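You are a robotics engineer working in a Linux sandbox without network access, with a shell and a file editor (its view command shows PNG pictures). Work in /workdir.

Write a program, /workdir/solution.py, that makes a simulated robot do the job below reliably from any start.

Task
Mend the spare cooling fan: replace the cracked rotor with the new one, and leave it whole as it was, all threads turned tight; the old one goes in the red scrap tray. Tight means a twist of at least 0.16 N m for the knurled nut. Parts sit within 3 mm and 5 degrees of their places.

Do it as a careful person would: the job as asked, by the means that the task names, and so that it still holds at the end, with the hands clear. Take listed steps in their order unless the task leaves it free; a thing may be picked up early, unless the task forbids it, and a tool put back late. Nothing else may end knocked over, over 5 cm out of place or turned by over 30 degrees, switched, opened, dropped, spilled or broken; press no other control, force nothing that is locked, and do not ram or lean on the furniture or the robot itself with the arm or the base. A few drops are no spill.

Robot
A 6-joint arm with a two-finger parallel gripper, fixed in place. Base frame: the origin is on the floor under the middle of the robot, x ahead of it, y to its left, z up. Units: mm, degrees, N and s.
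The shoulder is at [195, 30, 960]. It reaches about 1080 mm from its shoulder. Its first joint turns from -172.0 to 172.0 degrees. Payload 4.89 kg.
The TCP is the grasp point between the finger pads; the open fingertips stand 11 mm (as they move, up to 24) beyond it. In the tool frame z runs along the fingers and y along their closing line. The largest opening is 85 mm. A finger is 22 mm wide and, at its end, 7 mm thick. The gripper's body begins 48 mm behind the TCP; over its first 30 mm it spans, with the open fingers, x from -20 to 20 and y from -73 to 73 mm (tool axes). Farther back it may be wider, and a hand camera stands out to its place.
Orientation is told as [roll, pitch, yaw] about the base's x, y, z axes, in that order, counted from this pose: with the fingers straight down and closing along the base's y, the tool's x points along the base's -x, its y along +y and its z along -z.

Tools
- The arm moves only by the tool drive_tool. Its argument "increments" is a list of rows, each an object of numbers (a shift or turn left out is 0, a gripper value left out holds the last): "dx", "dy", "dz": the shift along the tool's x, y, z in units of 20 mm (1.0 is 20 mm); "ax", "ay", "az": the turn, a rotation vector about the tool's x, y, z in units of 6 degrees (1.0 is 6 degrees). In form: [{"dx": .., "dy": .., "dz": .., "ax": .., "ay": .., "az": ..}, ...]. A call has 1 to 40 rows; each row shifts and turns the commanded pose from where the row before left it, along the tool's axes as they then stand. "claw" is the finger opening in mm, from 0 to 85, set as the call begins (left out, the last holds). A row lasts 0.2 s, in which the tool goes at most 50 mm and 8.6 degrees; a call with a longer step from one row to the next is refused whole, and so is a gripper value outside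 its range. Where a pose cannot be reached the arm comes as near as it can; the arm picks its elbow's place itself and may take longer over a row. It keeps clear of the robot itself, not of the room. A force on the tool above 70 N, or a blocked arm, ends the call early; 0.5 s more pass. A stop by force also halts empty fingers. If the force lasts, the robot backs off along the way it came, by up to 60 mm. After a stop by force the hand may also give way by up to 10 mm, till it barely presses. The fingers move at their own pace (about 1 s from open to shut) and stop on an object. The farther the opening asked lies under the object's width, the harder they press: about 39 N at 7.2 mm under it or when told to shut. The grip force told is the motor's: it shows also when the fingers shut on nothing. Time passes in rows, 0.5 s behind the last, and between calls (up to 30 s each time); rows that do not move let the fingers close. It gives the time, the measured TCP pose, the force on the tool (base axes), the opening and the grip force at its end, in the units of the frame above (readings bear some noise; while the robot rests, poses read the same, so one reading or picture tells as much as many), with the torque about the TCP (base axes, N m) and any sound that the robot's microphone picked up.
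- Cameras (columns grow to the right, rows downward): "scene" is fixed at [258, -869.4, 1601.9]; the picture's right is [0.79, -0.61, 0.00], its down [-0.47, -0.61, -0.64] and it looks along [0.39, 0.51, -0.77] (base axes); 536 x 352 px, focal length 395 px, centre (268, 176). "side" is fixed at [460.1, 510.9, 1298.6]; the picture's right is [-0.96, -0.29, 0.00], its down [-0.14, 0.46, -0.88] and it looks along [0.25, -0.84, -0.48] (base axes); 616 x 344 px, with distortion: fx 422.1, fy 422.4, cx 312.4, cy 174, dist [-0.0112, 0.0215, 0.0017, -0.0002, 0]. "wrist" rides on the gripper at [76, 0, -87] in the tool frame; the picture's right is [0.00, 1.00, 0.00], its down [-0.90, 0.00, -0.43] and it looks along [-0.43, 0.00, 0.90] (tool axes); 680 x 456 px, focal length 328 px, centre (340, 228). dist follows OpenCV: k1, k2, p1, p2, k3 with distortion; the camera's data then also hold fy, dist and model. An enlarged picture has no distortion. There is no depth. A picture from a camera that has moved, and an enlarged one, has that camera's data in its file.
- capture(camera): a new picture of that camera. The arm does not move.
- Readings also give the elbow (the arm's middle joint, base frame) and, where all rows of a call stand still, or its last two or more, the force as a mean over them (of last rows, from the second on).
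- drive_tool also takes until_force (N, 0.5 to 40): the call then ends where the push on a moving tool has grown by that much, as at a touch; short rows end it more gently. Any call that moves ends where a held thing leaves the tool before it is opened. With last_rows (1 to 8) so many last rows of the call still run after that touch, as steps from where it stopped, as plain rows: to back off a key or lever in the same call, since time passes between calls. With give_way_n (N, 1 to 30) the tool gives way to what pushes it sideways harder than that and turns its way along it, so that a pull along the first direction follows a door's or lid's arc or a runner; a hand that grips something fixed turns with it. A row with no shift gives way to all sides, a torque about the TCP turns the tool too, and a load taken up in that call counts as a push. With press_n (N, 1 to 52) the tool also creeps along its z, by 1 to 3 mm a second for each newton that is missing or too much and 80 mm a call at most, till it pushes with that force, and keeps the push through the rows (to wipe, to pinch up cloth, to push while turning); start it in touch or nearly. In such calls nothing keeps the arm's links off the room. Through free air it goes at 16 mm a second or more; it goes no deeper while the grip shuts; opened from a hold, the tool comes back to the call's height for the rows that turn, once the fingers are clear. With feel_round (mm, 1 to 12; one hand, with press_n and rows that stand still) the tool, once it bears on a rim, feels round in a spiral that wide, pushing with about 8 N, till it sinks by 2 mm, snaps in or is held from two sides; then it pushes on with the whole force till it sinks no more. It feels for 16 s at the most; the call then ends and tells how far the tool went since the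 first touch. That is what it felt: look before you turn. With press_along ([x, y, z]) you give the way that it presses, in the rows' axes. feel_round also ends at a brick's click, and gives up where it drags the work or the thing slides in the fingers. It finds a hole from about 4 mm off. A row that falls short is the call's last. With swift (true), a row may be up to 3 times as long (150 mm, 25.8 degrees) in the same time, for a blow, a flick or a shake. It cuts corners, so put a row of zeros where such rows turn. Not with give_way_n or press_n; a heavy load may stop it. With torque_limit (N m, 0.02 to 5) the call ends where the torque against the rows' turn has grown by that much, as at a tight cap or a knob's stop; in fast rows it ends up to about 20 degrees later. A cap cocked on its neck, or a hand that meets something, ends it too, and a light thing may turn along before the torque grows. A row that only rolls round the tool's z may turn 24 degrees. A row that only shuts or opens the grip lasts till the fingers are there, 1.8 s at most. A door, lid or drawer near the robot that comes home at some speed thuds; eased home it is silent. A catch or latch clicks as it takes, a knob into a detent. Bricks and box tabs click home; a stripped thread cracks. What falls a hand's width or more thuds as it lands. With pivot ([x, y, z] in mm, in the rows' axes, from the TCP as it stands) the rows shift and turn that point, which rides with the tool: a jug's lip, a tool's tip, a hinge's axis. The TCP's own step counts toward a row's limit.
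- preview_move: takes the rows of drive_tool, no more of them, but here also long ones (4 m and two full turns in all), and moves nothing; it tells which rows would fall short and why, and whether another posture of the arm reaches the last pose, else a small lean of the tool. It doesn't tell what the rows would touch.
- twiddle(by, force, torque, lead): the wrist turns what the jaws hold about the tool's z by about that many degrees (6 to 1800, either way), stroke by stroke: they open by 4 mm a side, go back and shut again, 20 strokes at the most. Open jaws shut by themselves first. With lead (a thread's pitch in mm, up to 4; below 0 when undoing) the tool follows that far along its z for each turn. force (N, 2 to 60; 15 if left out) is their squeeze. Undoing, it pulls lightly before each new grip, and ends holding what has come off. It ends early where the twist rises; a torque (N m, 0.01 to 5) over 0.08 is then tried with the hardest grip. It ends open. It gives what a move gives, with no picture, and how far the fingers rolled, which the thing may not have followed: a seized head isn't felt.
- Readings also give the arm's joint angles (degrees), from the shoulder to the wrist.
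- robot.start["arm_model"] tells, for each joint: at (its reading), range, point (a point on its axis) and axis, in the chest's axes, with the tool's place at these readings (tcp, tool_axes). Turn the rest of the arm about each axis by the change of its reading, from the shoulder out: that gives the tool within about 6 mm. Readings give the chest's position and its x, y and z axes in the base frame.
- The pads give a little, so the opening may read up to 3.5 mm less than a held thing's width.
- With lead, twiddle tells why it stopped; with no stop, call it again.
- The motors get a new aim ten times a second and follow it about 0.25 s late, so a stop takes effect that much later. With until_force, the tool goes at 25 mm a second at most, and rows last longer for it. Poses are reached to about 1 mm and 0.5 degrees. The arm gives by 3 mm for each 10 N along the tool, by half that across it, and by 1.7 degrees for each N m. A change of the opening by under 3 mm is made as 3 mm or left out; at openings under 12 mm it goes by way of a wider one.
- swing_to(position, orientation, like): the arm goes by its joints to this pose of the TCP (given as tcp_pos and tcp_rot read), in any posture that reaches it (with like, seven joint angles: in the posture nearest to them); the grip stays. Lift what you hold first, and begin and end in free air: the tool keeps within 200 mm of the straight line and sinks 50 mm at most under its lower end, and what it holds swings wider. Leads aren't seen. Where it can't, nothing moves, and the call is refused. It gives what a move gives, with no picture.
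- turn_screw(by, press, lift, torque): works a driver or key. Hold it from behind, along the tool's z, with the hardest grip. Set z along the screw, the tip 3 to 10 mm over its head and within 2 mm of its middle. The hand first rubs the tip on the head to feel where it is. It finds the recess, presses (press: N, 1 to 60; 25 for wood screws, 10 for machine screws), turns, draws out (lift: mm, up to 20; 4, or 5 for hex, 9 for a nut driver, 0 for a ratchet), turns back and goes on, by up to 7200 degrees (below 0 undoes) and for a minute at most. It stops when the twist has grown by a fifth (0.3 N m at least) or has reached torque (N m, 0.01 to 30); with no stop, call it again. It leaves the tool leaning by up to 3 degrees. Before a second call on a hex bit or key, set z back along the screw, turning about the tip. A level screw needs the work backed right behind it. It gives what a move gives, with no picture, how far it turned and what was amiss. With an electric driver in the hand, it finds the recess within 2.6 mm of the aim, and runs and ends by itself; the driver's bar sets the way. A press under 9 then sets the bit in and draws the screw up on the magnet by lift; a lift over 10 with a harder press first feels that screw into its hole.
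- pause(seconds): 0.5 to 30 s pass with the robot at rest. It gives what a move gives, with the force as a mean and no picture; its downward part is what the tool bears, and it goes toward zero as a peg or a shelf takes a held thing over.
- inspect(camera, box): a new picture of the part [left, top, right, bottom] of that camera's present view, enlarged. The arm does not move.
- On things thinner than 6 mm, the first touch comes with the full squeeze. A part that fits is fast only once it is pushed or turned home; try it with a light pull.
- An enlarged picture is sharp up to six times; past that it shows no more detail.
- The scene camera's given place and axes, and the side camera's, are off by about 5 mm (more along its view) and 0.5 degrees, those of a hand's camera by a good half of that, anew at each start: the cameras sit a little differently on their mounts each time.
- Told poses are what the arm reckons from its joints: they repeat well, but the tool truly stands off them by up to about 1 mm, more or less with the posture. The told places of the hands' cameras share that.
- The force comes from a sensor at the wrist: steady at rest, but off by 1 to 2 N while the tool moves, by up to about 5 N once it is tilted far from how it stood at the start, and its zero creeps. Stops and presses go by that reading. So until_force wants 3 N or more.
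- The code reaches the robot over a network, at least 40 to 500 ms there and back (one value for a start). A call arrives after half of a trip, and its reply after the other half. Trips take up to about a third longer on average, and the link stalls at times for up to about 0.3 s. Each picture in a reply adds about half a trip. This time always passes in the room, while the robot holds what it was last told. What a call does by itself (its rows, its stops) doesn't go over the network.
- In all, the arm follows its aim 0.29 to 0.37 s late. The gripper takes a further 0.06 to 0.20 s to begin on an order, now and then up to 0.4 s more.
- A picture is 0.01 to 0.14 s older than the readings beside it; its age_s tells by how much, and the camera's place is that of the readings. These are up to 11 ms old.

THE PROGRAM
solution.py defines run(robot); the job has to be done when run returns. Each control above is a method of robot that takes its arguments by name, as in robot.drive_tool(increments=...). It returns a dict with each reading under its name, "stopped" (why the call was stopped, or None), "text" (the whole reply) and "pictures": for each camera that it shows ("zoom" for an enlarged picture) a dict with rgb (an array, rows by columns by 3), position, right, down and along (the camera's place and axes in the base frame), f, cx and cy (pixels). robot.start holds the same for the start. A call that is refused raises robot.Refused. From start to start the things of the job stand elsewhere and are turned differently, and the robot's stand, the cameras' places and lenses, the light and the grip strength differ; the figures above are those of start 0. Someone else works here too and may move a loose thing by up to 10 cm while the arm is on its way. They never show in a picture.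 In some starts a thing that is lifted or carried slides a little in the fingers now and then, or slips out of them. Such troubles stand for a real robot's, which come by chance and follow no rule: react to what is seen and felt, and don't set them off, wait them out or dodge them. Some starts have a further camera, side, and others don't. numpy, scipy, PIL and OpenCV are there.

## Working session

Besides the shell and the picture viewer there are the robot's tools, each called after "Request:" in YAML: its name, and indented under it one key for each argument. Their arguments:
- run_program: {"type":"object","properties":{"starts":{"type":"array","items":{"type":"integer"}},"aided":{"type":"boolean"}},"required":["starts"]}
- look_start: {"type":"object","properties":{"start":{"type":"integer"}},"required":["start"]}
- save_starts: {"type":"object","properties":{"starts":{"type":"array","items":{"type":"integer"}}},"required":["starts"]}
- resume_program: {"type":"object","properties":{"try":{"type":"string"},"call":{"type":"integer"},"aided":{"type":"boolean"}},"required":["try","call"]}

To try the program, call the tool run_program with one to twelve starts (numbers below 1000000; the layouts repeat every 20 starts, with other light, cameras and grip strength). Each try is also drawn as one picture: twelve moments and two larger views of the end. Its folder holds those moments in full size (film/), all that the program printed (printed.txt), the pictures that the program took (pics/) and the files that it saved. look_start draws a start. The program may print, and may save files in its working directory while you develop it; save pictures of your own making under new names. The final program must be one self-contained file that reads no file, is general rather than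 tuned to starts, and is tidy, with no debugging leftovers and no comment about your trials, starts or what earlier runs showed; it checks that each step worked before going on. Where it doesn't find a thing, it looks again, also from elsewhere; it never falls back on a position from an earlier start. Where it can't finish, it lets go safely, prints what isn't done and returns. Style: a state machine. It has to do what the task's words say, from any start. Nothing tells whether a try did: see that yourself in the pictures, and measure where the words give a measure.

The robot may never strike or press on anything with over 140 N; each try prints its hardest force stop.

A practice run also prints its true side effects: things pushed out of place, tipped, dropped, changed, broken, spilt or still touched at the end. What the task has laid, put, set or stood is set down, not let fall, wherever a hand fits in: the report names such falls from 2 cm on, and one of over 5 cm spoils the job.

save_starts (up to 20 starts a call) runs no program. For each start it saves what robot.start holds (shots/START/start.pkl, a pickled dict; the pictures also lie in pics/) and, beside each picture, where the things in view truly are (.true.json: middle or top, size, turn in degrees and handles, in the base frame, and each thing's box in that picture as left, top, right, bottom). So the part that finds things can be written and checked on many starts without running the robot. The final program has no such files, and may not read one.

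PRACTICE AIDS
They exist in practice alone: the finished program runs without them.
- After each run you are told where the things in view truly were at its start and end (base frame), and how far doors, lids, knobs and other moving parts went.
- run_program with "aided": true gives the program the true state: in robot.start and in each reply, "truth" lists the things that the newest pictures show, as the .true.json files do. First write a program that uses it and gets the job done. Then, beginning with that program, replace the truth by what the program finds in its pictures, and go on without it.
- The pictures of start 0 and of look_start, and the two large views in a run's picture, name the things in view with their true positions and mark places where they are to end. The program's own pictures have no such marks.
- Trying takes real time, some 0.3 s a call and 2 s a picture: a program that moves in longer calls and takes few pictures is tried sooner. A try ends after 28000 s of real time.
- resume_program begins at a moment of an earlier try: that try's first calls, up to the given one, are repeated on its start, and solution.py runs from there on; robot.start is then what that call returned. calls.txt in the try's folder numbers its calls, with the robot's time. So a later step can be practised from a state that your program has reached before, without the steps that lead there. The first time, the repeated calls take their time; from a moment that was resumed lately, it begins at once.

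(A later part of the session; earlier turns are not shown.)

```bash
cd /workdir; cat dev/p2_arm.py dev/p3_job.py
```

```text
# ---------------------------------------------------------------- the arm

class Setback(Exception):
    """A step didn't work; it may be tried again."""


class Arm:
    """Moves the hand along straight lines, takes its pictures and keeps the latest readings."""

    LINKS, WRIST_AHEAD, WRIST_ASIDE, WRIST_UP = 808, 100, 134, 242
    ROWS_A_CALL = 40

    def __init__(self, robot):
        self.robot = robot
        self.base = np.add(robot.start["chest position"], robot.start["arm_model"]["point"][0])
        self.mount = np.zeros(6)
        self.full_view = None
        self._read(robot.start)
        self.aim = self.hand

    def _read(self, reply):
        axes = Rotation.from_euler("xyz", reply["tcp_rot"], degrees=True).as_matrix()
        self.hand = Pose(np.array(reply["tcp_pos"], float), axes)
        self.push = (reply.get("mean force") or reply["force"])[2]
        self.twist = reply["moment"][2]
        self.opening = reply["grip_width"]
        self.wrist = reply["joint angles"][-1]
        self.text = reply["text"]

    def reach(self, z):
        """How far from its base the arm can hold the hand upright at this level."""
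        rise = min(z + self.WRIST_UP - self.base[2], self.LINKS)
        return np.hypot(np.sqrt(self.LINKS ** 2 - rise ** 2) + self.WRIST_AHEAD, self.WRIST_ASIDE)

    def drive(self, waypoints, rest=0, **options):
        """Go through the waypoints, then stand for so many rows; tells whether a stop came first."""
        poses = [self.aim] + waypoints
        rows = []
        for step in (a.inverse() @ b for a, b in zip(poses, waypoints)):
            values = np.r_[TOOL_AXES @ step.p / 20, TOOL_AXES @ rotation_vector(step.R) / 6]
            rows.append({key: float(value) for key, value in zip(("dx", "dy", "dz", "ax", "ay", "az"), values)
                         if abs(value) > 1e-6})
        rows += [{}] * rest
        for first in range(0, len(rows), self.ROWS_A_CALL):
            reply = self.robot.drive_tool(increments=rows[first:first + self.ROWS_A_CALL], **options)
            self._read(reply)
            self.aim = poses[min(first + self.ROWS_A_CALL, len(waypoints))]
            if "row's line" in self.text:
                way = unit(poses[-1].p - poses[0].p)
                self.aim = self.aim.shifted(way * ((self.hand.p - self.aim.p) @ way))
            elif reply["stopped"] or "out of reach" in self.text:
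                self.aim = self.hand
            if "left the tool" in self.text:
                raise Setback("a part slipped out of the fingers")
            if "out of reach" in self.text:
                raise Setback("a pose was out of reach")
            if reply["stopped"]:
                return True
        return False

    def glide(self, goal, step, **options):
        """Go straight to the goal, turning the way that keeps the wrist within its range."""
        start = self.aim
        swung = wrap(bearing(goal.p - self.base) - bearing(start.p - self.base))
        turn = self.wrist + swung - wrap(self.wrist + swung - goal.yaw + start.yaw)
        lean, last_lean = (rotation_vector(swing(UP, pose.axis)) for pose in (start, goal))
        count = 1 + int(max(np.linalg.norm(goal.p - start.p) / step,
                            (abs(turn) + np.linalg.norm(last_lean - lean)) / 8))
        return self.drive([Pose(start.p + np.round(share * (goal.p - start.p), 1),
                                rotation(lean + share * (last_lean - lean)) @ spin(start.yaw + share * turn))
                           for share in np.arange(1, count + 1) / count], **options)

    def move(self, goal, step=35, tolerance=2.0, **options):
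        """Go to the goal through free air, and make up for what the hand falls short."""
        for _ in range(3):
            if self.glide(goal, step, rest=2, **options):
                raise Setback("the arm was stopped on its way")
            miss = np.r_[self.hand.p - goal.p, rotation_vector(self.hand.R @ goal.R.T)]
            size = max(np.linalg.norm(miss[:3]), 1.4 * np.linalg.norm(miss[3:]))
            if size < tolerance:
                return
            self.aim = goal.nudged(miss if size > 1.5 else 0.6 * miss)

    def nudge(self, up):
        """Shift the aim up by a little; tells how far the hand followed."""
        before = self.hand.p[2]
        self.glide(self.aim.shifted(UP * up), 2, rest=3)
        return self.hand.p[2] - before

    def roll(self, angle, rise=0.0, step=8, **options):
        """Turn about the fingers' axis; tells whether a stop came first."""
        count = 1 + int(abs(angle) / step)
        return self.drive([self.aim @ upright(UP * round(share * rise, 1), round(share * angle, 1))
                           for share in np.arange(1, count + 1) / count], **options)

    def claw(self, opening):
        self.drive([], rest=1, claw=opening)

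    def _view(self, picture):
        return View(picture, self.hand, self.opening, self.mount)

    def look(self):
        self.full_view = self._view(self.robot.capture(camera="wrist")["pictures"]["wrist"])
        return self.full_view

    def look_at(self, shape, pose):
        """A wrist picture, enlarged round the part where that is small in it."""
        full = self.full_view
        place = (full.hand @ self.hand.inverse() @ pose).apply(-UP * 10)
        size = np.array(full.rgb.shape[1::-1])
        share = (shape.key_radii.max() + 18) * full.scale(place) / size[1]
        if share > 0.45:
            return self.look()
        half = np.round(size * share)
        middle = np.clip(np.round(full.project(place)), half, size - half)
        box = [int(edge) for edge in np.r_[middle - half, middle + half]]
        return self._view(self.robot.inspect(camera="wrist", box=box)["pictures"]["zoom"])


# ---------------------------------------------------------------- handling

TRAVEL = 138            # the TCP's height over the bench at which a held part clears the fan
HOVER = 45              # how far over its grip the hand looks at a part
EXACT = 0.7             # how closely the hand has to meet a pose that matters
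MAP_HALF, MAP_CELL = 700, 5
PITCH, THREAD = 1.5, 9  # the nut's thread, and its length
STROKE = 310            # the wrist's turn in one grip
TIGHT = 0.3             # well over the 0.16 N m asked for
FIRM = 16               # the push that sends a cap home


class Part:
    """One thing of the job: where it was last seen, and where it belongs on the fan."""

    def __init__(self, name, shape, seat, yaw=0.0):
        self.name, self.shape, self.seat, self.pose = name, shape, seat, seat
        self.yaw = yaw          # the hand's yaw at the seat
        self.spot = None        # its place on the bench while it is off
        self.grip = None        # its pose in the hand
        self.home = True        # whether it is fitted to the fan

    def on_seat(self):
        return np.linalg.norm(self.pose.p - self.seat.p) < 2.5 and self.pose.tilt < 4.5


class Job:
    """What is known of the bench and the parts, and the ways to handle them."""

    def __init__(self, robot):
        self.robot, self.arm = robot, Arm(robot)
        self.step = self.fan = self.tray = self.held = self.bench_room = None
        self.caps, self.parts = [], []
        self.guard = self.nut = self.old_rotor = self.new_rotor = None

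    @property
    def bench(self):
        return self.fan.p[2]

    def list_parts(self):
        def seat(top):
            return self.fan.shifted(UP * top)

        self.caps = [Part("cap", CAP, upright(place), wrap(bearing(place - self.fan.p), 180))
                     for place in self.fan.apply(CAP_SEATS)]
        self.guard = Part("guard", GUARD, seat(GUARD_TOP), self.fan.yaw)
        self.nut = Part("nut", NUT, seat(NUT_TOP))
        self.old_rotor = Part("cracked rotor", ROTOR, seat(ROTOR_TOP))
        self.new_rotor = Part("new rotor", ROTOR, seat(ROTOR_TOP))
        self.parts = [self.guard, self.nut, *self.caps, self.old_rotor, self.new_rotor]

    # ---- room on the bench

    def room(self, places, part):
        """How far the places are from the bench's edge and from anything on it but the part."""
        cells = (places[..., :2] - self.fan.p[:2] + MAP_HALF) / MAP_CELL
        gaps = [np.linalg.norm((places - pose.apply(centre))[..., :2], axis=-1) - radius
                for other in self.parts if other is not part
                for pose in (other.pose, other.spot) if pose
                for centre, radius in other.shape.footprint]
        return np.min([sample(self.bench_room, cells)] + gaps, 0)

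    def choose_spot(self, part):
        """Give the part a roomy place on the bench before the fan, other than the one it had."""
        places = grid(upright(self.fan.p + UP * part.shape.height), MAP_HALF, MAP_CELL)
        slack = np.min([self.room(places + self.fan.R @ centre, part) - radius
                        for centre, radius in part.shape.footprint], 0)
        out = np.linalg.norm((places - self.arm.base)[..., :2], axis=-1)
        usable = (slack > 0) & (out > 320) & (out < 800) & (places[..., 0] < self.fan.p[0])
        if part.spot:
            usable &= np.linalg.norm(places - part.spot.p, axis=-1) > 80
        if not usable.any():
            raise Setback(f"there is no room on the bench for the {part.name}")
        merit = np.minimum(slack, 60) - 0.05 * np.linalg.norm(places - self.fan.p, axis=-1)
        part.spot = Pose(places[usable][merit[usable].argmax()], self.fan.R)

    # ---- going and looking

    def travel(self, goal, **options):
        """Take the hand to the goal by a way that clears the fan."""
        arm, level = self.arm, self.bench + TRAVEL
        if apart(arm.hand.p, goal.p) > 25:
            if arm.hand.p[2] < level - 5:
                arm.move(arm.aim.at_height(level))
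            if goal.p[2] < level - 5:
                arm.move(goal.at_height(level), **options)
        arm.move(goal, **options)

    def overlook(self, place, height, yaw=0.0):
        """A picture of the place from so high over the bench, or from as near as the arm gets."""
        arm, z = self.arm, self.bench + height
        out = at_height(place - arm.base, 0)
        distance = np.clip(np.linalg.norm(out), 240 + 0.4 * height, arm.reach(z))
        tcp = at_height(arm.base + unit(out) * distance, z)
        self.travel(Pose(tcp, swing(UP, tcp - at_height(place, self.bench)) @ spin(yaw)), claw=85)
        return arm.look()

    def tour(self):
        """Pictures of the bench all round the fan."""
        for offset in ((-40, -320, 0), (-280, -260, 0), (-280, 220, 0), (-40, 320, 0)):
            yield self.overlook(self.fan.p + offset, 330)

    def spot_part(self, part, view, tumbled=False):
        """Search a whole picture for the part, leaving its twins aside."""
        shape = part.shape
        twins = [other.pose.p for other in self.parts if other is not part and other.shape is shape]

        def allowed(pose):
            return (-12 < pose.p[2] - self.bench - shape.height < 90 and pose.tilt < 40
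                    and all(apart(pose.p, twin) > shape.footprint[0][1] + 8 for twin in twins))

        middle = view.middle(self.bench + shape.height + 16 * tumbled)
        return search(shape, view, middle, 280 / view.scale(middle), allowed, tumbled)

    def find(self, part):
        """Search for the part: round its last known place, then from higher up, then all over."""
        views = (self.overlook(part.pose.p, height, yaw) for height, yaw in ((190, 0), (280, -40)))
        found = best([])
        for view in chain(views, self.tour()):
            for tumbled in (False, True):
                found = best([found, self.spot_part(part, view, tumbled)])
                if found.score > SURE:
                    return found.pose
        if found.score < SEEN:
            raise Setback(f"the {part.name} is nowhere to be seen")
        return found.pose

    def confirm(self, part, view=None):
        """Look whether the part is about where it was thought to be, and note its pose."""
        view = view or self.arm.look_at(part.shape, part.pose)
        if part is self.nut and part.home:
            seen = best(fit(NUT, view, part.seat.shifted(UP * up), ON_AXIS) for up in (0, THREAD / 2, THREAD))
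        else:
            floor = self.tray.p[2] if apart(part.pose.p, self.tray.p) < TRAY_SIDE / 2 else self.bench
            seen = fit_resting(part.shape, view, part.pose, (part.seat.p[2], floor + part.shape.height))
        if seen.score > SEEN:
            part.pose = seen.pose
        return seen.score > SEEN

    def find_tray(self):
        for view in chain([self.overlook(self.tray.p - [30, 0, 0], 300)], self.tour()):
            tray = find_tray(view, self.bench)
            if tray.score > SEEN:
                return tray.pose
        raise Setback("the scrap tray is nowhere to be seen")

    # ---- picking up

    def finger_yaw(self, part):
        """The hand's yaw for a grip: in line with the part, or where the fingers have room."""
        if part.shape.period:
            return wrap(part.pose.yaw, part.shape.period)
        if apart(part.pose.p, part.seat.p) < 10:
            return part.yaw
        fingers = np.array([[(0, side * (part.shape.width / 2 + 16), 0) for side in (-1, 1)]])
        return max((0, -30, 30, -60, 60, -90),
                   key=lambda yaw: min(self.room(upright(part.pose.p, yaw).apply(fingers), part).min(), 22))

    def grasp_pose(self, part, target):
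        """The hand's pose on the part; it leans outward where the part or its target needs that."""
        arm = self.arm
        far = max(part.pose.p, target.p, key=lambda place: apart(place, arm.base))
        sine = np.clip((apart(far, arm.base) - arm.reach(self.bench + TRAVEL)) / arm.WRIST_UP, 0, 0.4)
        yaw = bearing(far - arm.base) if sine else self.finger_yaw(part)
        axes = swing(UP, part.pose.axis) @ spin(yaw) @ rotation([0, -np.degrees(np.arcsin(sine)), 0])
        return Pose(part.pose.apply(-UP * 6) + axes[:, 2] * (6 + part.shape.grip_z + 6 * sine), axes)

    def reach_for(self, part, target):
        """Bring the open fingers round the part, which may have been moved meanwhile."""
        arm = self.arm
        for _ in range(4):
            grasp = self.grasp_pose(part, target)
            self.travel(grasp.shifted(grasp.axis * HOVER), claw=part.shape.width + 20)
            if not self.confirm(part):
                part.pose = self.find(part)
                continue
            hover, grasp = grasp, self.grasp_pose(part, target)
            if np.linalg.norm(grasp.p - hover.p) > 4 or angle_between(grasp.axis, hover.axis) > 4:
                continue
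            arm.move(grasp, 5, EXACT, until_force=8)
            if self.confirm(part) and apart(self.grasp_pose(part, target).p, arm.hand.p) < 2:
                return
            arm.move(grasp.shifted(grasp.axis * HOVER), 10)
        raise Setback(f"the fingers couldn't be set round the {part.name}")

    def holds(self, part):
        return -5 < self.arm.opening - part.shape.width < 2

    def close_on(self, part):
        self.arm.claw(part.shape.width - 16)
        if not self.holds(part):
            raise Setback(f"the fingers didn't close on the {part.name}")

    def take(self, part, target):
        self.reach_for(part, target)
        self.close_on(part)
        self.lift(part)

    def lift(self, part):
        """Draw the gripped part straight up from where it sits."""
        arm = self.arm
        self.held, part.grip, part.home = part, arm.hand.inverse() @ part.pose, False
        if arm.glide(arm.aim.shifted(UP * 48), 5, until_force=30):
            self.held = None
            raise Setback(f"the {part.name} doesn't come free")
        droop = part.shape.footprint[0][1] * np.sin(np.radians(part.pose.tilt))
        arm.move(arm.aim.at_height(max(arm.aim.p[2], self.bench + TRAVEL + droop)), 15)

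    # ---- putting down

    def hand_for(self, part, target):
        """The hand's pose that brings the held part to the target."""
        hand = target @ part.grip.inverse()
        if apart(target.p, self.arm.base) > self.arm.reach(self.bench + TRAVEL):
            yaw = bearing(target.p - self.arm.base)
        else:
            yaw = part.yaw if apart(target.p, part.seat.p) < 10 else 0
        turn = yaw - hand.yaw
        if part.shape.period:
            turn -= wrap(turn, part.shape.period)
        return target @ upright(ORIGIN, turn) @ part.grip.inverse()

    def measure_grip(self, part):
        """See how the held part sits in the fingers."""
        arm = self.arm
        if not self.holds(part):
            raise Setback(f"the {part.name} is no longer between the fingers")
        guess = arm.hand @ part.grip
        seen = fit_held(part.shape, arm.look_at(part.shape, guess), guess)
        if seen.score > SEEN:
            part.grip = arm.hand.inverse() @ seen.pose

    def carry(self, part, target):
        """Bring the held part to the target, by how it is seen to sit in the fingers there."""
        self.travel(self.hand_for(part, target))
        self.measure_grip(part)
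        self.arm.move(self.hand_for(part, target), 10, EXACT)

    def arrived(self, part, target):
        """Whether the held part is down at the target, by the hand's height or else by sight."""
        if (self.arm.hand @ part.grip).p[2] > target.p[2] + 3:
            self.measure_grip(part)
        return (self.arm.hand @ part.grip).p[2] < target.p[2] + 3

    def let_go(self, part):
        """Open the fingers, draw back, and see that the part stays."""
        arm = self.arm
        if self.held:
            self.held, part.pose = None, arm.hand @ part.grip
        arm.claw(part.shape.width + 20)
        arm.move(arm.aim.shifted(arm.aim.axis * HOVER), 15)
        if not self.confirm(part):
            raise Setback(f"the {part.name} didn't stay where it was put")

    def set_down(self, part, target, clearance=16):
        """Lower the held part till it touches; tells whether it then stands at the target."""
        self.carry(part, target.shifted(UP * clearance))
        self.arm.glide(self.hand_for(part, target.shifted(-UP * 6)), 3, until_force=3.5)
        return self.arrived(part, target)

    def park(self, part):
        """Stand the held part on its spot on the bench."""
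        if not self.set_down(part, part.spot):
            self.choose_spot(part)
            raise Setback(f"something lies where the {part.name} was to go")
        self.let_go(part)

    def slide_on(self, part, target, peg_top):
        """Lower the held part over its peg or pegs down to the target, feeling for them if need be."""
        arm = self.arm
        self.carry(part, target.at_height(self.bench + peg_top + part.shape.height + 14))
        for _ in range(5):
            goal = at_height(arm.aim.p, self.hand_for(part, target).p[2])
            arm.glide(Pose(goal - UP * 3, arm.aim.R), 3, until_force=6)
            if arm.hand.p[2] < goal[2] + 3:
                return
            if arm.nudge(-4) > -1:
                arm.nudge(4)
                if self.arrived(part, target):
                    return
                if not self.feel_round():
                    break
        raise Setback(f"the {part.name} doesn't slide on")

    def feel_round(self):
        arm, before = self.arm, self.arm.hand.p[2]
        arm.drive([], rest=5, press_n=8, feel_round=4)
        arm.aim = Pose(arm.hand.p, arm.aim.R)
        return arm.hand.p[2] < before - 1.5

    def leave_seated(self, part):
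        self.let_go(part)
        if not part.on_seat():
            raise Setback(f"the {part.name} isn't on its seat")
        part.home = True

    # ---- the nut

    def stroke(self, way, **options):
        """Take a new grip on the nut and turn it: way 1 undoes it, -1 does it up."""
        arm = self.arm
        arm.claw(NUT.width + 12)
        arm.roll(arm.wrist - way * STROKE / 2, step=20)
        self.close_on(self.nut)
        lowest = self.nut.seat.p[2] + NUT.grip_z
        return arm.roll(way * STROKE, max(way * PITCH * STROKE / 360, lowest - arm.aim.p[2]), **options)

    def nut_is_free(self):
        """Try the gripped nut with a light pull."""
        free = self.arm.nudge(3) > 2
        if not free:
            self.arm.nudge(-3)
        return free

    def unscrew_nut(self):
        """Turn the nut till it comes free, and lift it off."""
        arm, nut = self.arm, self.nut
        for _ in range(12):
            self.stroke(1)
            if self.nut_is_free():
                nut.pose, nut.yaw = nut.seat.at_height(arm.hand.p[2] - NUT.grip_z), arm.hand.yaw
                return self.lift(nut)
        raise Setback("the nut doesn't come off")
```

```bash
cd /workdir; cat dev/p4_states.py; cat dev/dbg.py dev/b.sh dev/ed.py dev/t.py dev/m.py
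```

```text
# ---------------------------------------------------------------- the states

class State(Enum):
    FIND_FAN = "find the fan"
    CALIBRATE = "measure the fan's place"
    SURVEY = "find the new rotor, the tray and room for the parts"
    PULL_CAPS = "pull the caps off"
    LIFT_GUARD = "lift the guard off"
    UNDO_NUT = "undo the nut"
    SCRAP_ROTOR = "put the cracked rotor in the scrap tray"
    FIT_ROTOR = "put the new rotor on"
    START_NUT = "start the nut on its thread"
    TIGHTEN_NUT = "tighten the nut"
    FIT_GUARD = "put the guard back"
    FIT_CAPS = "push the caps home"
    CHECK = "look the work over"
    RECOVER = "clear the hand"
    GIVE_UP = "let go safely"
    END = "end"


def locate_fan(job):
    arm = job.arm

    def sweep():
        yield View(job.robot.capture(camera="scene")["pictures"]["scene"])
        for heading in (-25, 10, -60, 45):
            arm.move(upright(arm.base + spin(heading) @ [420, 0, 150], heading), claw=85)
            yield arm.look()

    for view in sweep():
        job.fan = find_fan(view, range(600, 900, 8))
        if job.fan:
            job.fan = find_fan(job.overlook(job.fan.p, 240, job.fan.yaw), job.bench + np.arange(-60, 60, 3))
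        if job.fan:
            return State.CALIBRATE
    raise Setback("the fan is nowhere to be seen")


def measure_fan(job):
    """Calibrate the wrist camera on the caps, and get the height by touching the guard's knob."""
    arm = job.arm
    stations = ((0, 0, 200, 0), (0, 0, 190, 105), (-50, -100, 140, 50), (40, 0, 150, 0),
                (-50, 100, 140, -50), (0, 0, 190, -115))
    views = [job.overlook(job.fan.p + [x, y, 0], height, yaw) for x, y, height, yaw in stations]
    mount, fan, errors = calibrate(views, job.fan)
    if len(errors) < 18 or np.median(np.abs(errors)) > 0.4:
        raise Setback("the pictures of the caps don't agree")
    opening = 15
    touch = upright(fan.p + UP * (GUARD_TOP + tip_reach(opening)))
    job.travel(touch.shifted(UP * 18), claw=opening)
    if not arm.glide(touch.shifted(-UP * 15), 2, until_force=3.5):
        raise Setback("the guard's knob isn't felt")
    arm.nudge(-1)
    mount[2] = arm.hand.p[2] - touch.p[2]
    arm.mount, job.fan = mount, fan.shifted(UP * mount[2])
    job.list_parts()
    return State.SURVEY


def survey(job):
    views = list(job.tour())
    tray = best(find_tray(view, job.bench) for view in views)
    rotor = best(job.spot_part(job.new_rotor, view) for view in views)
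    if tray.score < SEEN:
        raise Setback("the scrap tray is nowhere to be seen")
    job.tray = tray.pose
    job.new_rotor.pose = rotor.pose if rotor.score > SURE else job.find(job.new_rotor)
    places = grid(upright(job.fan.p), MAP_HALF, MAP_CELL)
    under_its_way = np.linalg.norm(places - (job.new_rotor.pose.p + job.fan.p) / 2, axis=-1) < 120
    free = bare_bench(views, places) & ~under_its_way
    job.bench_room = np.float32(ndimage.distance_transform_edt(free, MAP_CELL))
    for part in (job.guard, job.nut, *job.caps):
        job.choose_spot(part)
    return State.PULL_CAPS


def pull_caps(job):
    for cap in job.caps:
        if apart(cap.pose.p, cap.spot.p) > 20:
            job.take(cap, cap.spot)
            job.park(cap)
    return State.LIFT_GUARD


def lift_guard(job):
    guard = job.guard
    if apart(guard.pose.p, guard.spot.p) > 20:
        job.take(guard, guard.spot)
        job.park(guard)
    return State.UNDO_NUT


def undo_nut(job):
    nut = job.nut
    if nut.home:
        job.reach_for(nut, nut.seat)
        job.unscrew_nut()
    else:
        job.take(nut, nut.spot)
    job.park(nut)
    return State.SCRAP_ROTOR


def scrap_rotor(job):
    rotor = job.old_rotor
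    job.tray = job.find_tray()
    target = job.tray.shifted(UP * ROTOR.height)
    job.take(rotor, target)
    if not job.set_down(rotor, target, TRAY_RIM + 12):
        raise Setback("the cracked rotor doesn't go down into the tray")
    job.let_go(rotor)
    return State.CHECK if job.guard.home else State.FIT_ROTOR


def fit_rotor(job):
    arm, rotor = job.arm, job.new_rotor
    job.take(rotor, rotor.seat)
    behind = arm.aim.p[0] - job.fan.p[0]
    if behind > 10:                         # come round by the near side, clear of the leaflet
        arm.move(arm.aim.shifted([-behind, 0, 0]))
    job.slide_on(rotor, rotor.seat, SPINDLE_TOP)
    job.leave_seated(rotor)
    return State.START_NUT


def start_nut(job):
    arm, nut = job.arm, job.nut
    job.take(nut, nut.seat)
    job.slide_on(nut, nut.seat.shifted(UP * (THREAD - 1)), SPINDLE_TOP)
    arm.nudge(-2)
    arm.roll(-STROKE, -PITCH * STROKE / 360, torque_limit=0.15)
    arm.nudge(arm.hand.p[2] - arm.aim.p[2])
    if job.nut_is_free():
        raise Setback("the nut didn't take its thread")
    nut.home = True
    job.let_go(nut)
    return State.TIGHTEN_NUT


def tighten_nut(job):
    """Run the nut down till it bears; then, in a fresh grip, turn it on by its measured twist."""
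    arm, nut = job.arm, job.nut
    job.reach_for(nut, nut.seat)
    if not any(job.stroke(-1, torque_limit=0.12) for _ in range(10)):
        raise Setback("the nut turns without coming to bear")
    if arm.hand.p[2] - NUT.grip_z > nut.seat.p[2] + 3:
        print("The nut jams on its way down; it is started anew.")
        job.unscrew_nut()
        job.park(nut)
        return State.START_NUT
    arm.claw(NUT.width + 12)
    arm.roll(arm.wrist, step=20, rest=3)
    unloaded = arm.twist
    job.close_on(nut)
    for _ in range(50):
        arm.roll(-1.5, rest=2)
        if arm.twist - unloaded > TIGHT:
            print(f"The nut is tightened to {arm.twist - unloaded:.2f} N m.")
            job.leave_seated(nut)
            return State.FIT_GUARD
    raise Setback("the nut doesn't get tight")


def fit_guard(job):
    guard = job.guard
    job.take(guard, guard.seat)
    job.slide_on(guard, guard.seat, PIN_TOP)
    job.leave_seated(guard)
    return State.FIT_CAPS


def fit_caps(job):
    arm = job.arm
    for cap in job.caps:
        if cap.home:
            continue
        job.take(cap, cap.seat)
        unloaded = arm.push
        job.slide_on(cap, cap.seat, PIN_TOP)
        for _ in range(6):
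            arm.nudge(-2.5)
            if arm.push - unloaded > FIRM:
                break
        else:
            raise Setback("the cap doesn't bear a firm push")
        arm.nudge(arm.hand.p[2] - arm.aim.p[2])
        job.leave_seated(cap)
    return State.CHECK


def check(job):
    job.tray = job.find_tray()
    rotor = job.old_rotor
    if not job.confirm(rotor, job.overlook(rotor.pose.p, 190)) or apart(rotor.pose.p, job.tray.p) > 40:
        return State.SCRAP_ROTOR
    view = job.overlook(job.fan.p, 210)
    for cap in job.caps:
        cap.home = job.confirm(cap, view) and cap.on_seat()
    if not all(cap.home for cap in job.caps):
        return State.FIT_CAPS
    print("The fan is mended, and the cracked rotor lies in the scrap tray.")
    return State.END


def recover(job):
    """After a setback: note what was dropped, rise into free air and stand what is held aside."""
    arm, part = job.arm, job.held
    arm.drive([], rest=5)
    if part and not job.holds(part):
        job.held, part.pose = None, upright(at_height(arm.hand.p, job.bench + GUARD_TOP))
    if not job.held:
        arm.claw(min(arm.opening + 20, 85))
    if job.fan and arm.hand.p[2] < job.bench + TRAVEL - 5:
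        arm.move(arm.aim.at_height(job.bench + TRAVEL), 5, until_force=30)
    if job.held:
        if not part.spot:
            job.choose_spot(part)
        job.park(part)
    return job.step


def give_up(job):
    arm, steps = job.arm, list(State)
    undone = steps[steps.index(job.step):steps.index(State.RECOVER)]
    print("Not done: " + "; ".join(step.value for step in undone) + ".")
    if job.held:
        arm.glide(arm.aim.at_height(job.bench), 4, until_force=3.5)
    arm.claw(min(arm.opening + 20, 85))
    if job.fan:
        arm.glide(arm.aim.at_height(job.bench + 200), 5, until_force=30)
    return State.END


HANDLERS = {State.FIND_FAN: locate_fan, State.CALIBRATE: measure_fan, State.SURVEY: survey,
            State.PULL_CAPS: pull_caps, State.LIFT_GUARD: lift_guard, State.UNDO_NUT: undo_nut,
            State.SCRAP_ROTOR: scrap_rotor, State.FIT_ROTOR: fit_rotor, State.START_NUT: start_nut,
            State.TIGHTEN_NUT: tighten_nut, State.FIT_GUARD: fit_guard, State.FIT_CAPS: fit_caps,
            State.CHECK: check, State.RECOVER: recover, State.GIVE_UP: give_up}
TRIES = 6


def run(robot):
    job, state, visits = Job(robot), State.FIND_FAN, Counter()
    while state is not State.END:
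        if state is not State.RECOVER:
            job.step = state
        visits[job.step, state] += 1
        if visits[job.step, state] > TRIES:
            state = State.GIVE_UP
        try:
            state = HANDLERS[state](job)
        except (Setback, robot.Refused) as trouble:
            print(f"Trying to {state.value}: {trouble}.")
            state = State.END if state is State.GIVE_UP else State.RECOVER


np.set_printoptions(precision=1, suppress=True, linewidth=200)
_L = []
def _log(*a):
    if not _L: _L.append(open('log.txt', 'w', buffering=1))
    _L[0].write(' '.join(str(x) for x in a) + '\n')
_print = print
def print(*a): _print(*a); _log('PRINT', *a)
def _ps(p): return 'None' if p is None else f'{p.p} y{p.yaw:.1f} t{p.tilt:.1f}'
def _wrap(owner, name, after):
    g = isinstance(owner, dict); f = owner[name] if g else getattr(owner, name)
    def w(*a, **k):
        r = None
        try:
            r = f(*a, **k); return r
        finally: after(r, *a, **k)
    if g: owner[name] = w
    else: setattr(owner, name, w)
def _drv(r, s, wp, rest=0, **k):
    ex = [l[:110] for l in s.text.split('\n') if not l.startswith(('tcp_', 'moment:', 'grip_', 'joint', 'elbow', 'chest', 'mean force'))]
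    _log(' drv', len(wp), k, _ps(s.hand), 'aim-', s.aim.p - s.hand.p, 'Mz', s.twist, 'w', s.opening, 'j6', s.wrist, *ex)
_wrap(Arm, 'drive', _drv)
_N = Counter()
def _pic(r, *a): _N['p'] += 1; _log(' pic', _N['p'], np.r_[a[0].hand.p, rotation_vector(a[0].hand.R), a[0].opening, a[0].mount].round(2).tolist())
_wrap(Arm, '_view', _pic)
for _n in ('fit_resting', 'fit_held', 'search', 'find_tray'):
    _wrap(globals(), _n, lambda r, *a, _n=_n, **k: r and _log('SEE', _n, _ps(r.pose), round(float(r.score), 2)))
_wrap(globals(), 'calibrate', lambda r, *a: r and _log('CAL', r[0].round(2).tolist(), _ps(r[1]), len(r[2]), round(r[2].std(), 2)))
_wrap(Job, 'measure_grip', lambda r, s, p: _log('GRIP', p.name, _ps(p.grip)))
_wrap(Job, 'choose_spot', lambda r, s, p: _log('SPOT', p.name, p.spot and p.spot.p - s.fan.p))
for _s in list(HANDLERS): _wrap(HANDLERS, _s, lambda r, j, _s=_s: _log('STATE', _s.name, '->', r and r.name, _ps(j.fan)))
_wrap(Job, 'confirm', lambda r, s, p, *a: p is s.nut and p.home and _log('SEE nut', r, _ps(p.pose)))
#!/bin/sh
# build: b.sh [extra dev files]
cd /workdir; cat dev/p[0-9]_*.py "$@" > solution.py; python -c "import solution"; rm -rf __pycache__; wc -l solution.py
def edit(f,*pairs):
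    f='/workdir/dev/'+f; s=open(f).read()
    for p in pairs:
        if len(p)==2:
            assert s.count(p[0])==1,(s.count(p[0]),p[0]); s=s.replace(*p)
        else:
            a=s.index(p[0]); b=s.index(p[1],a) if p[1] else len(s); s=s[:a]+p[2]+s[b:]
    open(f,'w').write(s)
import sys,pickle,glob,json,time; sys.path.insert(0,'/workdir/dev')
import numpy as np, cv2
from PIL import Image
np.set_printoptions(precision=2,suppress=True,linewidth=170)
exec(''.join(open(f).read() for f in sorted(glob.glob('/workdir/dev/p[0-9]_*.py'))))
def load(f,mount=np.zeros(6),w=85):
    d=pickle.load(open(f,'rb'))
    tool=Pose(np.array(d['tcp'],float),Rotation.from_euler('xyz',d['rot'],degrees=True).as_matrix())
    v=View(d['p'],tool,d.get('w',w),mount); v.truth=d['truth']; v.tool=tool; return v
def draw(v,items=(),mask=True):
    im=(255*(v.rgb/255)**.6).astype('uint8')
    if mask:
        c,_=cv2.findContours((v.clear>.5).astype('uint8'),cv2.RETR_LIST,cv2.CHAIN_APPROX_NONE); cv2.drawContours(im,c,-1,(0,160,255),1)
    for sh,pose in items:
        for u in v.project(pose.apply(sh.edges(v,pose)[0])): cv2.circle(im,tuple(int(round(x*16)) for x in u),14,(255,0,0),-1,cv2.LINE_AA,4)
    return im
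def mont(ims,cols=2,out='a',s=1):
    ims=[Image.fromarray(i) for i in ims]; ims=[i.resize((int(i.width*s),int(i.height*s)),Image.LANCZOS) for i in ims]
    w=max(i.width for i in ims); h=max(i.height for i in ims)
    W=Image.new('RGB',(w*cols,h*((len(ims)+cols-1)//cols)))
    for k,i in enumerate(ims): W.paste(i,((k%cols)*w,(k//cols)*h))
    W.save(f'/workdir/v/{out}.png')
def tops(v,name): return [np.array([*(t['handles'][0] if 'handles' in t else t['centre'])[:2],t['foot_top_z'][1]],float) for t in v.truth if t['name']==name and 'centre' in t]
RUNS=sorted(glob.glob('/workdir/runs/011_start*'))
try: MOUNTS=pickle.load(open('/workdir/dev/mounts.pkl','rb'))
except Exception: pass
def pic(run,n,mount,w):
    """View of the n-th logged wrist picture of a run (hand pose rebuilt from the log)."""
    import re
    fs=[f for f in sorted(glob.glob(f'/workdir/runs/{run}/pics/*.json')) if ('wrist' in f or 'zoom' in f) and '/000_' not in f and 'true' not in f]
    j=json.load(open(fs[n-1])); j['rgb']=np.asarray(Image.open(fs[n-1][:-4]+'png').convert('RGB'))
    L=open(f'/workdir/runs/{run}/log.txt').read(); m=re.search(rf' pic {n} (.*)',L)
    if m: a=np.array(json.loads(m.group(1))); return View(j,Pose(a[:3],rotation(a[3:6])),a[6],a[7:])
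    A=np.array([j['right'],j['down'],j['along']]).T; A0=np.array([[0,1,0],[.9026,0,.4305],[.4305,0,-.9026]]).T; R=A@A0.T
    return View(j,Pose(j['position']-R@[-76,0,87],R),w,np.array(mount))
import sys
from PIL import Image
import numpy as np
# usage: m.py out cols [-r] [-g] files
a=sys.argv[1:]; out=a.pop(0); cols=int(a.pop(0))
rot='-r' in a; g='-g' in a; h='-h' in a; fs=[x for x in a if not x.startswith('-')]
ims=[Image.open(f).convert('RGB') for f in fs]
if rot: ims=[i.rotate(180) for i in ims]
if g: ims=[Image.fromarray((255*(np.asarray(i)/255.)**.55).astype('uint8')) for i in ims]
if h: ims=[i.resize((i.width//2,i.height//2),Image.LANCZOS) for i in ims]
w=max(i.width for i in ims); h=max(i.height for i in ims)
W=Image.new('RGB',(w*cols,h*((len(ims)+cols-1)//cols)))
for k,i in enumerate(ims): W.paste(i,((k%cols)*w,(k//cols)*h))
W.save('/workdir/v/'+out+'.png')
```

```bash
cd /workdir; ls runs/013_start25; grep -n "STATE\|PRINT\|CAL" runs/013_start25/log.txt; awk '/STATE FIT_GUARD/{f=1} f' runs/013_start25/log.txt | cut -c1-260 | head -75
```

```text
calls.txt
film
film.png
log.txt
pics
printed.txt
solution.py
3:STATE FIND_FAN -> CALIBRATE [ 753.3 -310.8  738. ] y0.6 t0.0
16:CAL [-0.38, 0.32, 0.0, -0.03, -0.05, -0.18] [ 754.1 -310.5  739.5] y0.0 t0.0 28 0.16
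20:STATE CALIBRATE -> SURVEY [ 754.1 -310.5  739.6] y0.0 t0.0
43:STATE SURVEY -> PULL_CAPS [ 754.1 -310.5  739.6] y0.0 t0.0
116:STATE PULL_CAPS -> LIFT_GUARD [ 754.1 -310.5  739.6] y0.0 t0.0
140:STATE LIFT_GUARD -> UNDO_NUT [ 754.1 -310.5  739.6] y0.0 t0.0
210:STATE UNDO_NUT -> SCRAP_ROTOR [ 754.1 -310.5  739.6] y0.0 t0.0
238:STATE SCRAP_ROTOR -> FIT_ROTOR [ 754.1 -310.5  739.6] y0.0 t0.0
262:STATE FIT_ROTOR -> START_NUT [ 754.1 -310.5  739.6] y0.0 t0.0
293:STATE START_NUT -> TIGHTEN_NUT [ 754.1 -310.5  739.6] y0.0 t0.0
345:PRINT The nut is tightened to 0.46 N m.
350:STATE TIGHTEN_NUT -> FIT_GUARD [ 754.1 -310.5  739.6] y0.0 t0.0
375:STATE FIT_GUARD -> FIT_CAPS [ 754.1 -310.5  739.6] y0.0 t0.0
470:STATE FIT_CAPS -> CHECK [ 754.1 -310.5  739.6] y0.0 t0.0
483:PRINT The fan is mended, and the cracked rotor lies in the scrap tray.
484:STATE CHECK -> END [ 754.1 -310.5  739.6] y0.0 t0.0
STATE FIT_GUARD -> FIT_CAPS [ 754.1 -310.5  739.6] y0.0 t0.0
 drv 9 {'claw': 42} [ 476.3 -195.7  878.5] y-0.1 t0.2 aim- [ 0.8  0.6 -0.9] Mz 0.04 w 42.0 j6 -41.9 t: 677.9 force: [0.5, -0.6, 0.0]
 drv 2 {'claw': 42} [ 477.  -195.8  817.8] y-0.1 t0.2 aim- [ 0.1  0.7 -1.2] Mz 0.05 w 42.0 j6 -41.9 t: 679.6 force: [0.0, -0.6, 0.4]
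 pic 52 [477.0, -195.8, 817.8, 0.0, 0.2, -0.1, 42.0, -0.38, 0.32, 0.02, -0.03, -0.05, -0.18]
SEE fit_resting [ 477.2 -195.1  768.6] y-0.0 t0.0 1.0
 drv 10 {'until_force': 8} [ 477.  -196.   772.4] y-0.1 t0.2 aim- [ 0.2  0.9 -0.8] Mz 0.05 w 42.0 j6 -41.9 t: 683.3 force: [0.0, -0.6, 0.2]
 drv 1 {'until_force': 8} [ 476.6 -194.9  772.4] y-0.1 t0.2 aim- [ 0.6 -0.3 -0.8] Mz 0.05 w 42.0 j6 -41.9 t: 684.8 force: [0.0, -0.4, 0.4]
 drv 1 {'until_force': 8} [ 476.6 -195.   771.3] y-0.1 t0.2 aim- [ 0.6 -0.1  0.3] Mz 0.03 w 42.0 j6 -41.9 t: 686.2 force: [-0.1, -0.8, 0.2]
 pic 53 [476.6, -195.0, 771.3, 0.0, 0.2, -0.1, 42.0, -0.38, 0.32, 0.02, -0.03, -0.05, -0.18]
SEE fit_resting [ 476.9 -195.2  768.6] y-0.0 t0.0 0.97
 drv 0 {'claw': 6} [ 476.6 -195.   771.4] y-0.1 t0.3 aim- [ 0.6 -0.1  0.2] Mz 0.03 w 21.7 j6 -42.1 t: 688.4 force: [0.1, -0.5, 0.6]
 drv 10 {'until_force': 30} [ 476.6 -195.3  819.8] y-0.1 t0.3 aim- [ 0.6  0.2 -0.2] Mz 0.03 w 21.7 j6 -42.1 t: 691.3 force: [0.1, -0.6, -0.4]
 drv 4 {} [ 476.4 -195.6  877.8] y-0.1 t0.3 aim- [ 0.8  0.5 -0.2] Mz 0.03 w 21.7 j6 -42.1 t: 693.3 force: [0.4, -0.4, -0.3]
 drv 13 {} [ 887.8 -309.2  878.1] y-0.1 t0.3 aim- [-0.1 -1.  -0.5] Mz 0.03 w 21.7 j6 -29.2 t: 697.2 force: [-0.3, -0.3, 0.0]
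 drv 1 {} [ 887.8 -309.4  853.7] y-0.1 t0.3 aim- [-0.1 -0.8 -0.3] Mz 0.04 w 21.7 j6 -29.2 t: 698.7 force: [0.0, -0.2, 0.9]
 pic 54 [887.8, -309.4, 853.7, 0.2, -0.2, -0.1, 21.7, -0.38, 0.32, 0.02, -0.03, -0.05, -0.18]
SEE fit_held [ 892.3 -310.1  847.7] y-0.0 t5.9 0.93
GRIP cap [ 4.5 -0.7 -6. ] y0.1 t6.1
 drv 1 {} [ 883.  -309.4  856.7] y-0.1 t6.2 aim- [-0.1 -0.4 -0.6] Mz 0.03 w 21.7 j6 -30.0 t: 700.7 force: [0.0, -0.2, -0.1]
 drv 1 {} [ 883.  -309.4  856.5] y0.4 t6.2 aim- [-0.  -0.4 -0.5] Mz 0.03 w 21.7 j6 -30.5 t: 702.1 force: [0.0, 0.1, 0.0]
 drv 11 {'until_force': 6} [ 883.5 -309.6  836.1] y0.4 t6.5 aim- [-0.5 -0.2 -0. ] Mz 0.02 w 21.7 j6 -30.5 t: 704.9 force: [2.1, -0.9, -0.4] stopped in row 10: the force on the tool changed by as much as was asked; the commanded pose now lies on the r
 drv 3 {} [ 884.  -309.3  833.7] y0.4 t6.5 aim- [-1.  -0.5 -1.6] Mz 0.02 w 21.7 j6 -30.6 t: 707.0 force: [3.1, -2.9, 1.4]
 drv 3 {'until_force': 6} [ 884.3 -309.7  827.3] y0.4 t6.7 aim- [-1.3 -0.1 -2.3] Mz 0.04 w 21.7 j6 -30.6 t: 708.5 force: [4.9, -2.9, 3.2]
 drv 2 {} [ 884.6 -309.5  826.2] y0.4 t6.6 aim- [-1.6 -0.3 -3.7] Mz 0.03 w 21.7 j6 -30.6 t: 710.4 force: [3.9, -2.4, 5.5]
 drv 2 {} [ 884.6 -309.5  825.8] y0.4 t6.7 aim- [-1.6 -0.3 -5.8] Mz 0.04 w 21.7 j6 -30.6 t: 712.2 force: [2.6, -1.6, 9.2]
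 drv 2 {} [ 884.6 -309.6  825.7] y0.4 t6.7 aim- [-1.6 -0.2 -8.2] Mz 0.03 w 21.7 j6 -30.6 t: 714.1 force: [1.9, -1.2, 13.4]
 drv 2 {} [ 884.7 -309.6  825.7] y0.4 t6.7 aim- [ -1.7  -0.2 -10.7] Mz 0.04 w 21.7 j6 -30.6 t: 716.0 force: [1.0, -0.6, 16.5]
 drv 6 {} [ 884.6 -309.5  827.1] y0.4 t6.5 aim- [-1.6 -0.3 -1.4] Mz 0.04 w 21.7 j6 -30.6 t: 718.7 force: [4.3, -2.8, 1.5]
 drv 0 {'claw': 42} [ 884.7 -309.5  827.2] y0.4 t6.5 aim- [-1.7 -0.3 -1.5] Mz 0.04 w 42.4 j6 -30.6 t: 720.6 force: [0.0, -0.4, 0.6]
 drv 4 {} [ 878.2 -308.9  871. ] y0.4 t6.1 aim- [-0.  -1.1 -0.6] Mz 0.02 w 42.4 j6 -30.7 t: 722.7 force: [-0.1, -0.3, -0.2]
 pic 55 [878.2, -308.9, 871.0, 0.22, -6.1, 0.41, 42.4, -0.38, 0.32, 0.02, -0.03, -0.05, -0.18]
SEE fit_resting [ 888.5 -310.2  822.6] y0.5 t0.0 1.0
 drv 1 {} [ 878.8 -309.1  878.2] y0.4 t6.1 aim- [-0.6 -0.9 -0.6] Mz 0.02 w 42.4 j6 -30.7 t: 724.7 force: [0.2, -0.4, 0.1]
 drv 14 {'claw': 42} [ 424.6 -266.3  877.7] y0.4 t0.2 aim- [-0.2  1.  -0.1] Mz 0.03 w 42.4 j6 -53.9 t: 728.8 force: [0.5, -0.5, 0.2]
 drv 2 {'claw': 42} [ 424.7 -265.9  816.7] y0.4 t0.2 aim- [-0.3  0.6 -0.1] Mz 0.04 w 42.4 j6 -53.9 t: 730.4 force: [0.2, -0.4, 0.6]
 pic 56 [424.7, -265.9, 816.7, 0.2, 0.0, 0.4, 42.4, -0.38, 0.32, 0.02, -0.03, -0.05, -0.18]
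SEE fit_resting [ 424.3 -265.1  768.6] y60.0 t0.0 1.0
 drv 10 {'until_force': 8} [ 424.6 -265.6  771.5] y0.4 t0.2 aim- [-0.2  0.5  0.1] Mz 0.03 w 42.4 j6 -53.9 t: 734.1 force: [-0.1, -0.5, 0.7]
 pic 57 [424.6, -265.6, 771.5, 0.2, 0.0, 0.4, 42.4, -0.38, 0.32, 0.02, -0.03, -0.05, -0.18]
SEE fit_resting [ 424.5 -265.3  768.6] y60.0 t0.0 1.0
 drv 0 {'claw': 6} [ 424.5 -265.6  771.6] y0.4 t0.2 aim- [-0.1  0.5 -0. ] Mz 0.02 w 21.7 j6 -53.9 t: 736.3 force: [0.0, -0.5, 1.0]
 drv 10 {'until_force': 30} [ 424.5 -265.9  819.7] y0.4 t0.2 aim- [-0.1  0.8 -0.1] Mz 0.04 w 21.7 j6 -53.9 t: 739.2 force: [-0.1, -0.6, 0.0]
 drv 4 {} [ 424.8 -266.4  877.8] y0.4 t0.2 aim- [-0.4  1.3 -0.2] Mz 0.03 w 21.7 j6 -53.9 t: 741.2 force: [-0.5, -0.5, -0.4]
 drv 8 {} [ 686.7 -194.5  877.9] y-59.7 t0.6 aim- [-0.  -0.2 -0.3] Mz 0.03 w 21.7 j6 30.4 t: 744.1 force: [-0.8, -0.6, 0.1]
 drv 1 {} [ 686.7 -194.6  853.9] y-59.6 t0.3 aim- [-0.  -0.1 -0.3] Mz 0.05 w 21.7 j6 30.5 t: 745.6 force: [0.0, -0.2, 0.5]
 pic 58 [686.7, -194.6, 853.9, 0.27, -0.16, -59.6, 21.7, -0.38, 0.32, 0.02, -0.03, -0.05, -0.18]
SEE fit_held [ 686.4 -194.6  851. ] y-0.0 t0.1 0.96
GRIP cap [-0.1 -0.2 -2.9] y59.6 t0.2
 drv 1 {} [ 686.6 -194.6  853.9] y-59.6 t0.3 aim- [ 0.7  0.  -0.4] Mz 0.05 w 21.7 j6 30.5 t: 747.6 force: [-0.1, -0.2, 0.4]
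 drv 1 {} [ 687.7 -194.2  853.9] y-60.2 t0.3 aim- [-0.4 -0.4 -0.5] Mz 0.06 w 21.7 j6 31.1 t: 749.1 force: [-0.3, -0.3, 0.7]
 drv 11 {'until_force': 6} [ 687.2 -194.3  827.2] y-60.2 t0.3 aim- [ 0.1 -0.3 -0. ] Mz 0.04 w 21.7 j6 31.1 t: 752.2 force: [-0.7, -0.2, 1.2] stopped in row 11: the force on the tool changed by as much as was asked; the commanded pose now lies on the r
 drv 2 {} [ 687.2 -194.3  827. ] y-60.1 t0.3 aim- [ 0.1 -0.3 -2.3] Mz 0.05 w 21.7 j6 31.1 t: 754.1 force: [-1.5, 0.3, 7.0]
 drv 2 {} [ 687.  -193.9  825.7] y-60.2 t0.1 aim- [ 0.3 -0.7 -3.5] Mz 0.03 w 21.7 j6 31.2 t: 756.0 force: [-3.0, 1.5, 10.0] heard: snap
 drv 2 {} [ 687.  -193.9  825.7] y-60.2 t0.1 aim- [ 0.3 -0.7 -6. ] Mz 0.04 w 21.7 j6 31.2 t: 757.9 force: [-4.3, 3.7, 14.6]
 drv 2 {} [ 687.1 -193.9  825.6] y-60.1 t0.3 aim- [ 0.2 -0.7 -8.4] Mz 0.03 w 21.7 j6 31.1 t: 759.7 force: [-5.6, 4.6, 20.9]
 drv 5 {} [ 687.1 -193.9  825.6] y-60.2 t0.2 aim- [ 0.2 -0.7 -0. ] Mz 0.03 w 21.7 j6 31.1 t: 762.2 force: [-1.9, 2.3, 3.6]
 drv 0 {'claw': 42} [ 687.  -193.9  825.6] y-60.2 t0.3 aim- [ 0.3 -0.7 -0. ] Mz 0.05 w 42.0 j6 31.1 t: 764.1 force: [-0.1, -0.4, 0.4]
 drv 4 {} [ 687.3 -194.8  870.5] y-60.2 t0.3 aim- [-0.1  0.1  0.1] Mz 0.01 w 42.0 j6 31.1 t: 766.2 force: [0.0, -0.4, -0.2]
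 pic 59 [687.3, -194.8, 870.5, 0.22, -0.25, -60.2, 42.0, -0.38, 0.32, 0.02, -0.03, -0.05, -0.18]
SEE fit_resting [ 687.  -194.6  822.6] y-0.6 t0.0 0.92
 drv 1 {} [ 687.5 -194.9  877.3] y-60.2 t0.3 aim- [-0.3  0.2  0.3] Mz 0.03 w 42.0 j6 31.1 t: 768.1 force: [-0.1, -0.2, -0.1]
 drv 8 {'claw': 42} [ 425.2 -130.3  877.1] y-0.2 t0.1 aim- [-0.4 -0.3  0.5] Mz 0.03 w 42.0 j6 -39.7 t: 771.0 force: [0.2, -0.3, 0.4]
 drv 2 {'claw': 42} [ 424.5 -130.4  816.1] y-0.2 t0.1 aim- [ 0.3 -0.2  0.5] Mz 0.05 w 42.0 j6 -39.7 t: 772.7 force: [-0.2, -0.4, 0.8]
 pic 60 [424.5, -130.4, 816.1, -0.1, -0.1, -0.2, 42.0, -0.38, 0.32, 0.02, -0.03, -0.05, -0.18]
SEE fit_resting [ 424.6 -130.5  768.6] y-60.2 t0.0 1.0
 drv 10 {'until_force': 8} [ 424.6 -130.3  771.5] y-0.2 t0.1 aim- [-0.  -0.2  0.1] Mz 0.04 w 42.0 j6 -39.7 t: 776.4 force: [-0.2, -0.2, 0.4]
 pic 61 [424.6, -130.3, 771.5, -0.1, -0.1, -0.2, 42.0, -0.38, 0.32, 0.02, -0.03, -0.05, -0.18]
SEE fit_resting [ 424.9 -130.6  768.6] y-60.2 t0.0 0.97
 drv 0 {'claw': 6} [ 424.7 -130.3  771.6] y-0.2 t0.1 aim- [-0.1 -0.2 -0. ] Mz 0.03 w 21.7 j6 -39.7 t: 778.5 force: [-0.1, -0.6, 0.9]
 drv 10 {'until_force': 30} [ 424.5 -130.2  819.1] y-0.2 t0.1 aim- [ 0.1 -0.3  0.5] Mz 0.04 w 21.7 j6 -39.7 t: 781.4 force: [0.1, -0.2, 0.0]
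 drv 4 {} [ 424.8 -130.3  877.6] y-0.2 t0.1 aim- [-0.2 -0.2 -0. ] Mz 0.01 w 21.7 j6 -39.7 t: 783.5 force: [-0.2, -0.2, 0.0]
 drv 12 {} [ 687.5 -426.3  877.1] y60.0 t0.2 aim- [-0.6 -0.4  0.5] Mz 0.02 w 21.7 j6 -104.4 t: 787.2 force: [-0.2, 0.3, 0.1]
 drv 1 {} [ 687.4 -426.7  852.9] y60.0 t0.2 aim- [-0.5  0.   0.7] Mz 0.05 w 21.7 j6 -104.4 t: 788.7 force: [0.2, -0.1, 0.6]
 pic 62 [687.4, -426.7, 852.9, -0.18, -0.1, 60.0, 21.7, -0.38, 0.32, 0.02, -0.03, -0.05, -0.18]
SEE fit_held [ 692.8 -420.   843.2] y0.0 t14.5 0.95
```

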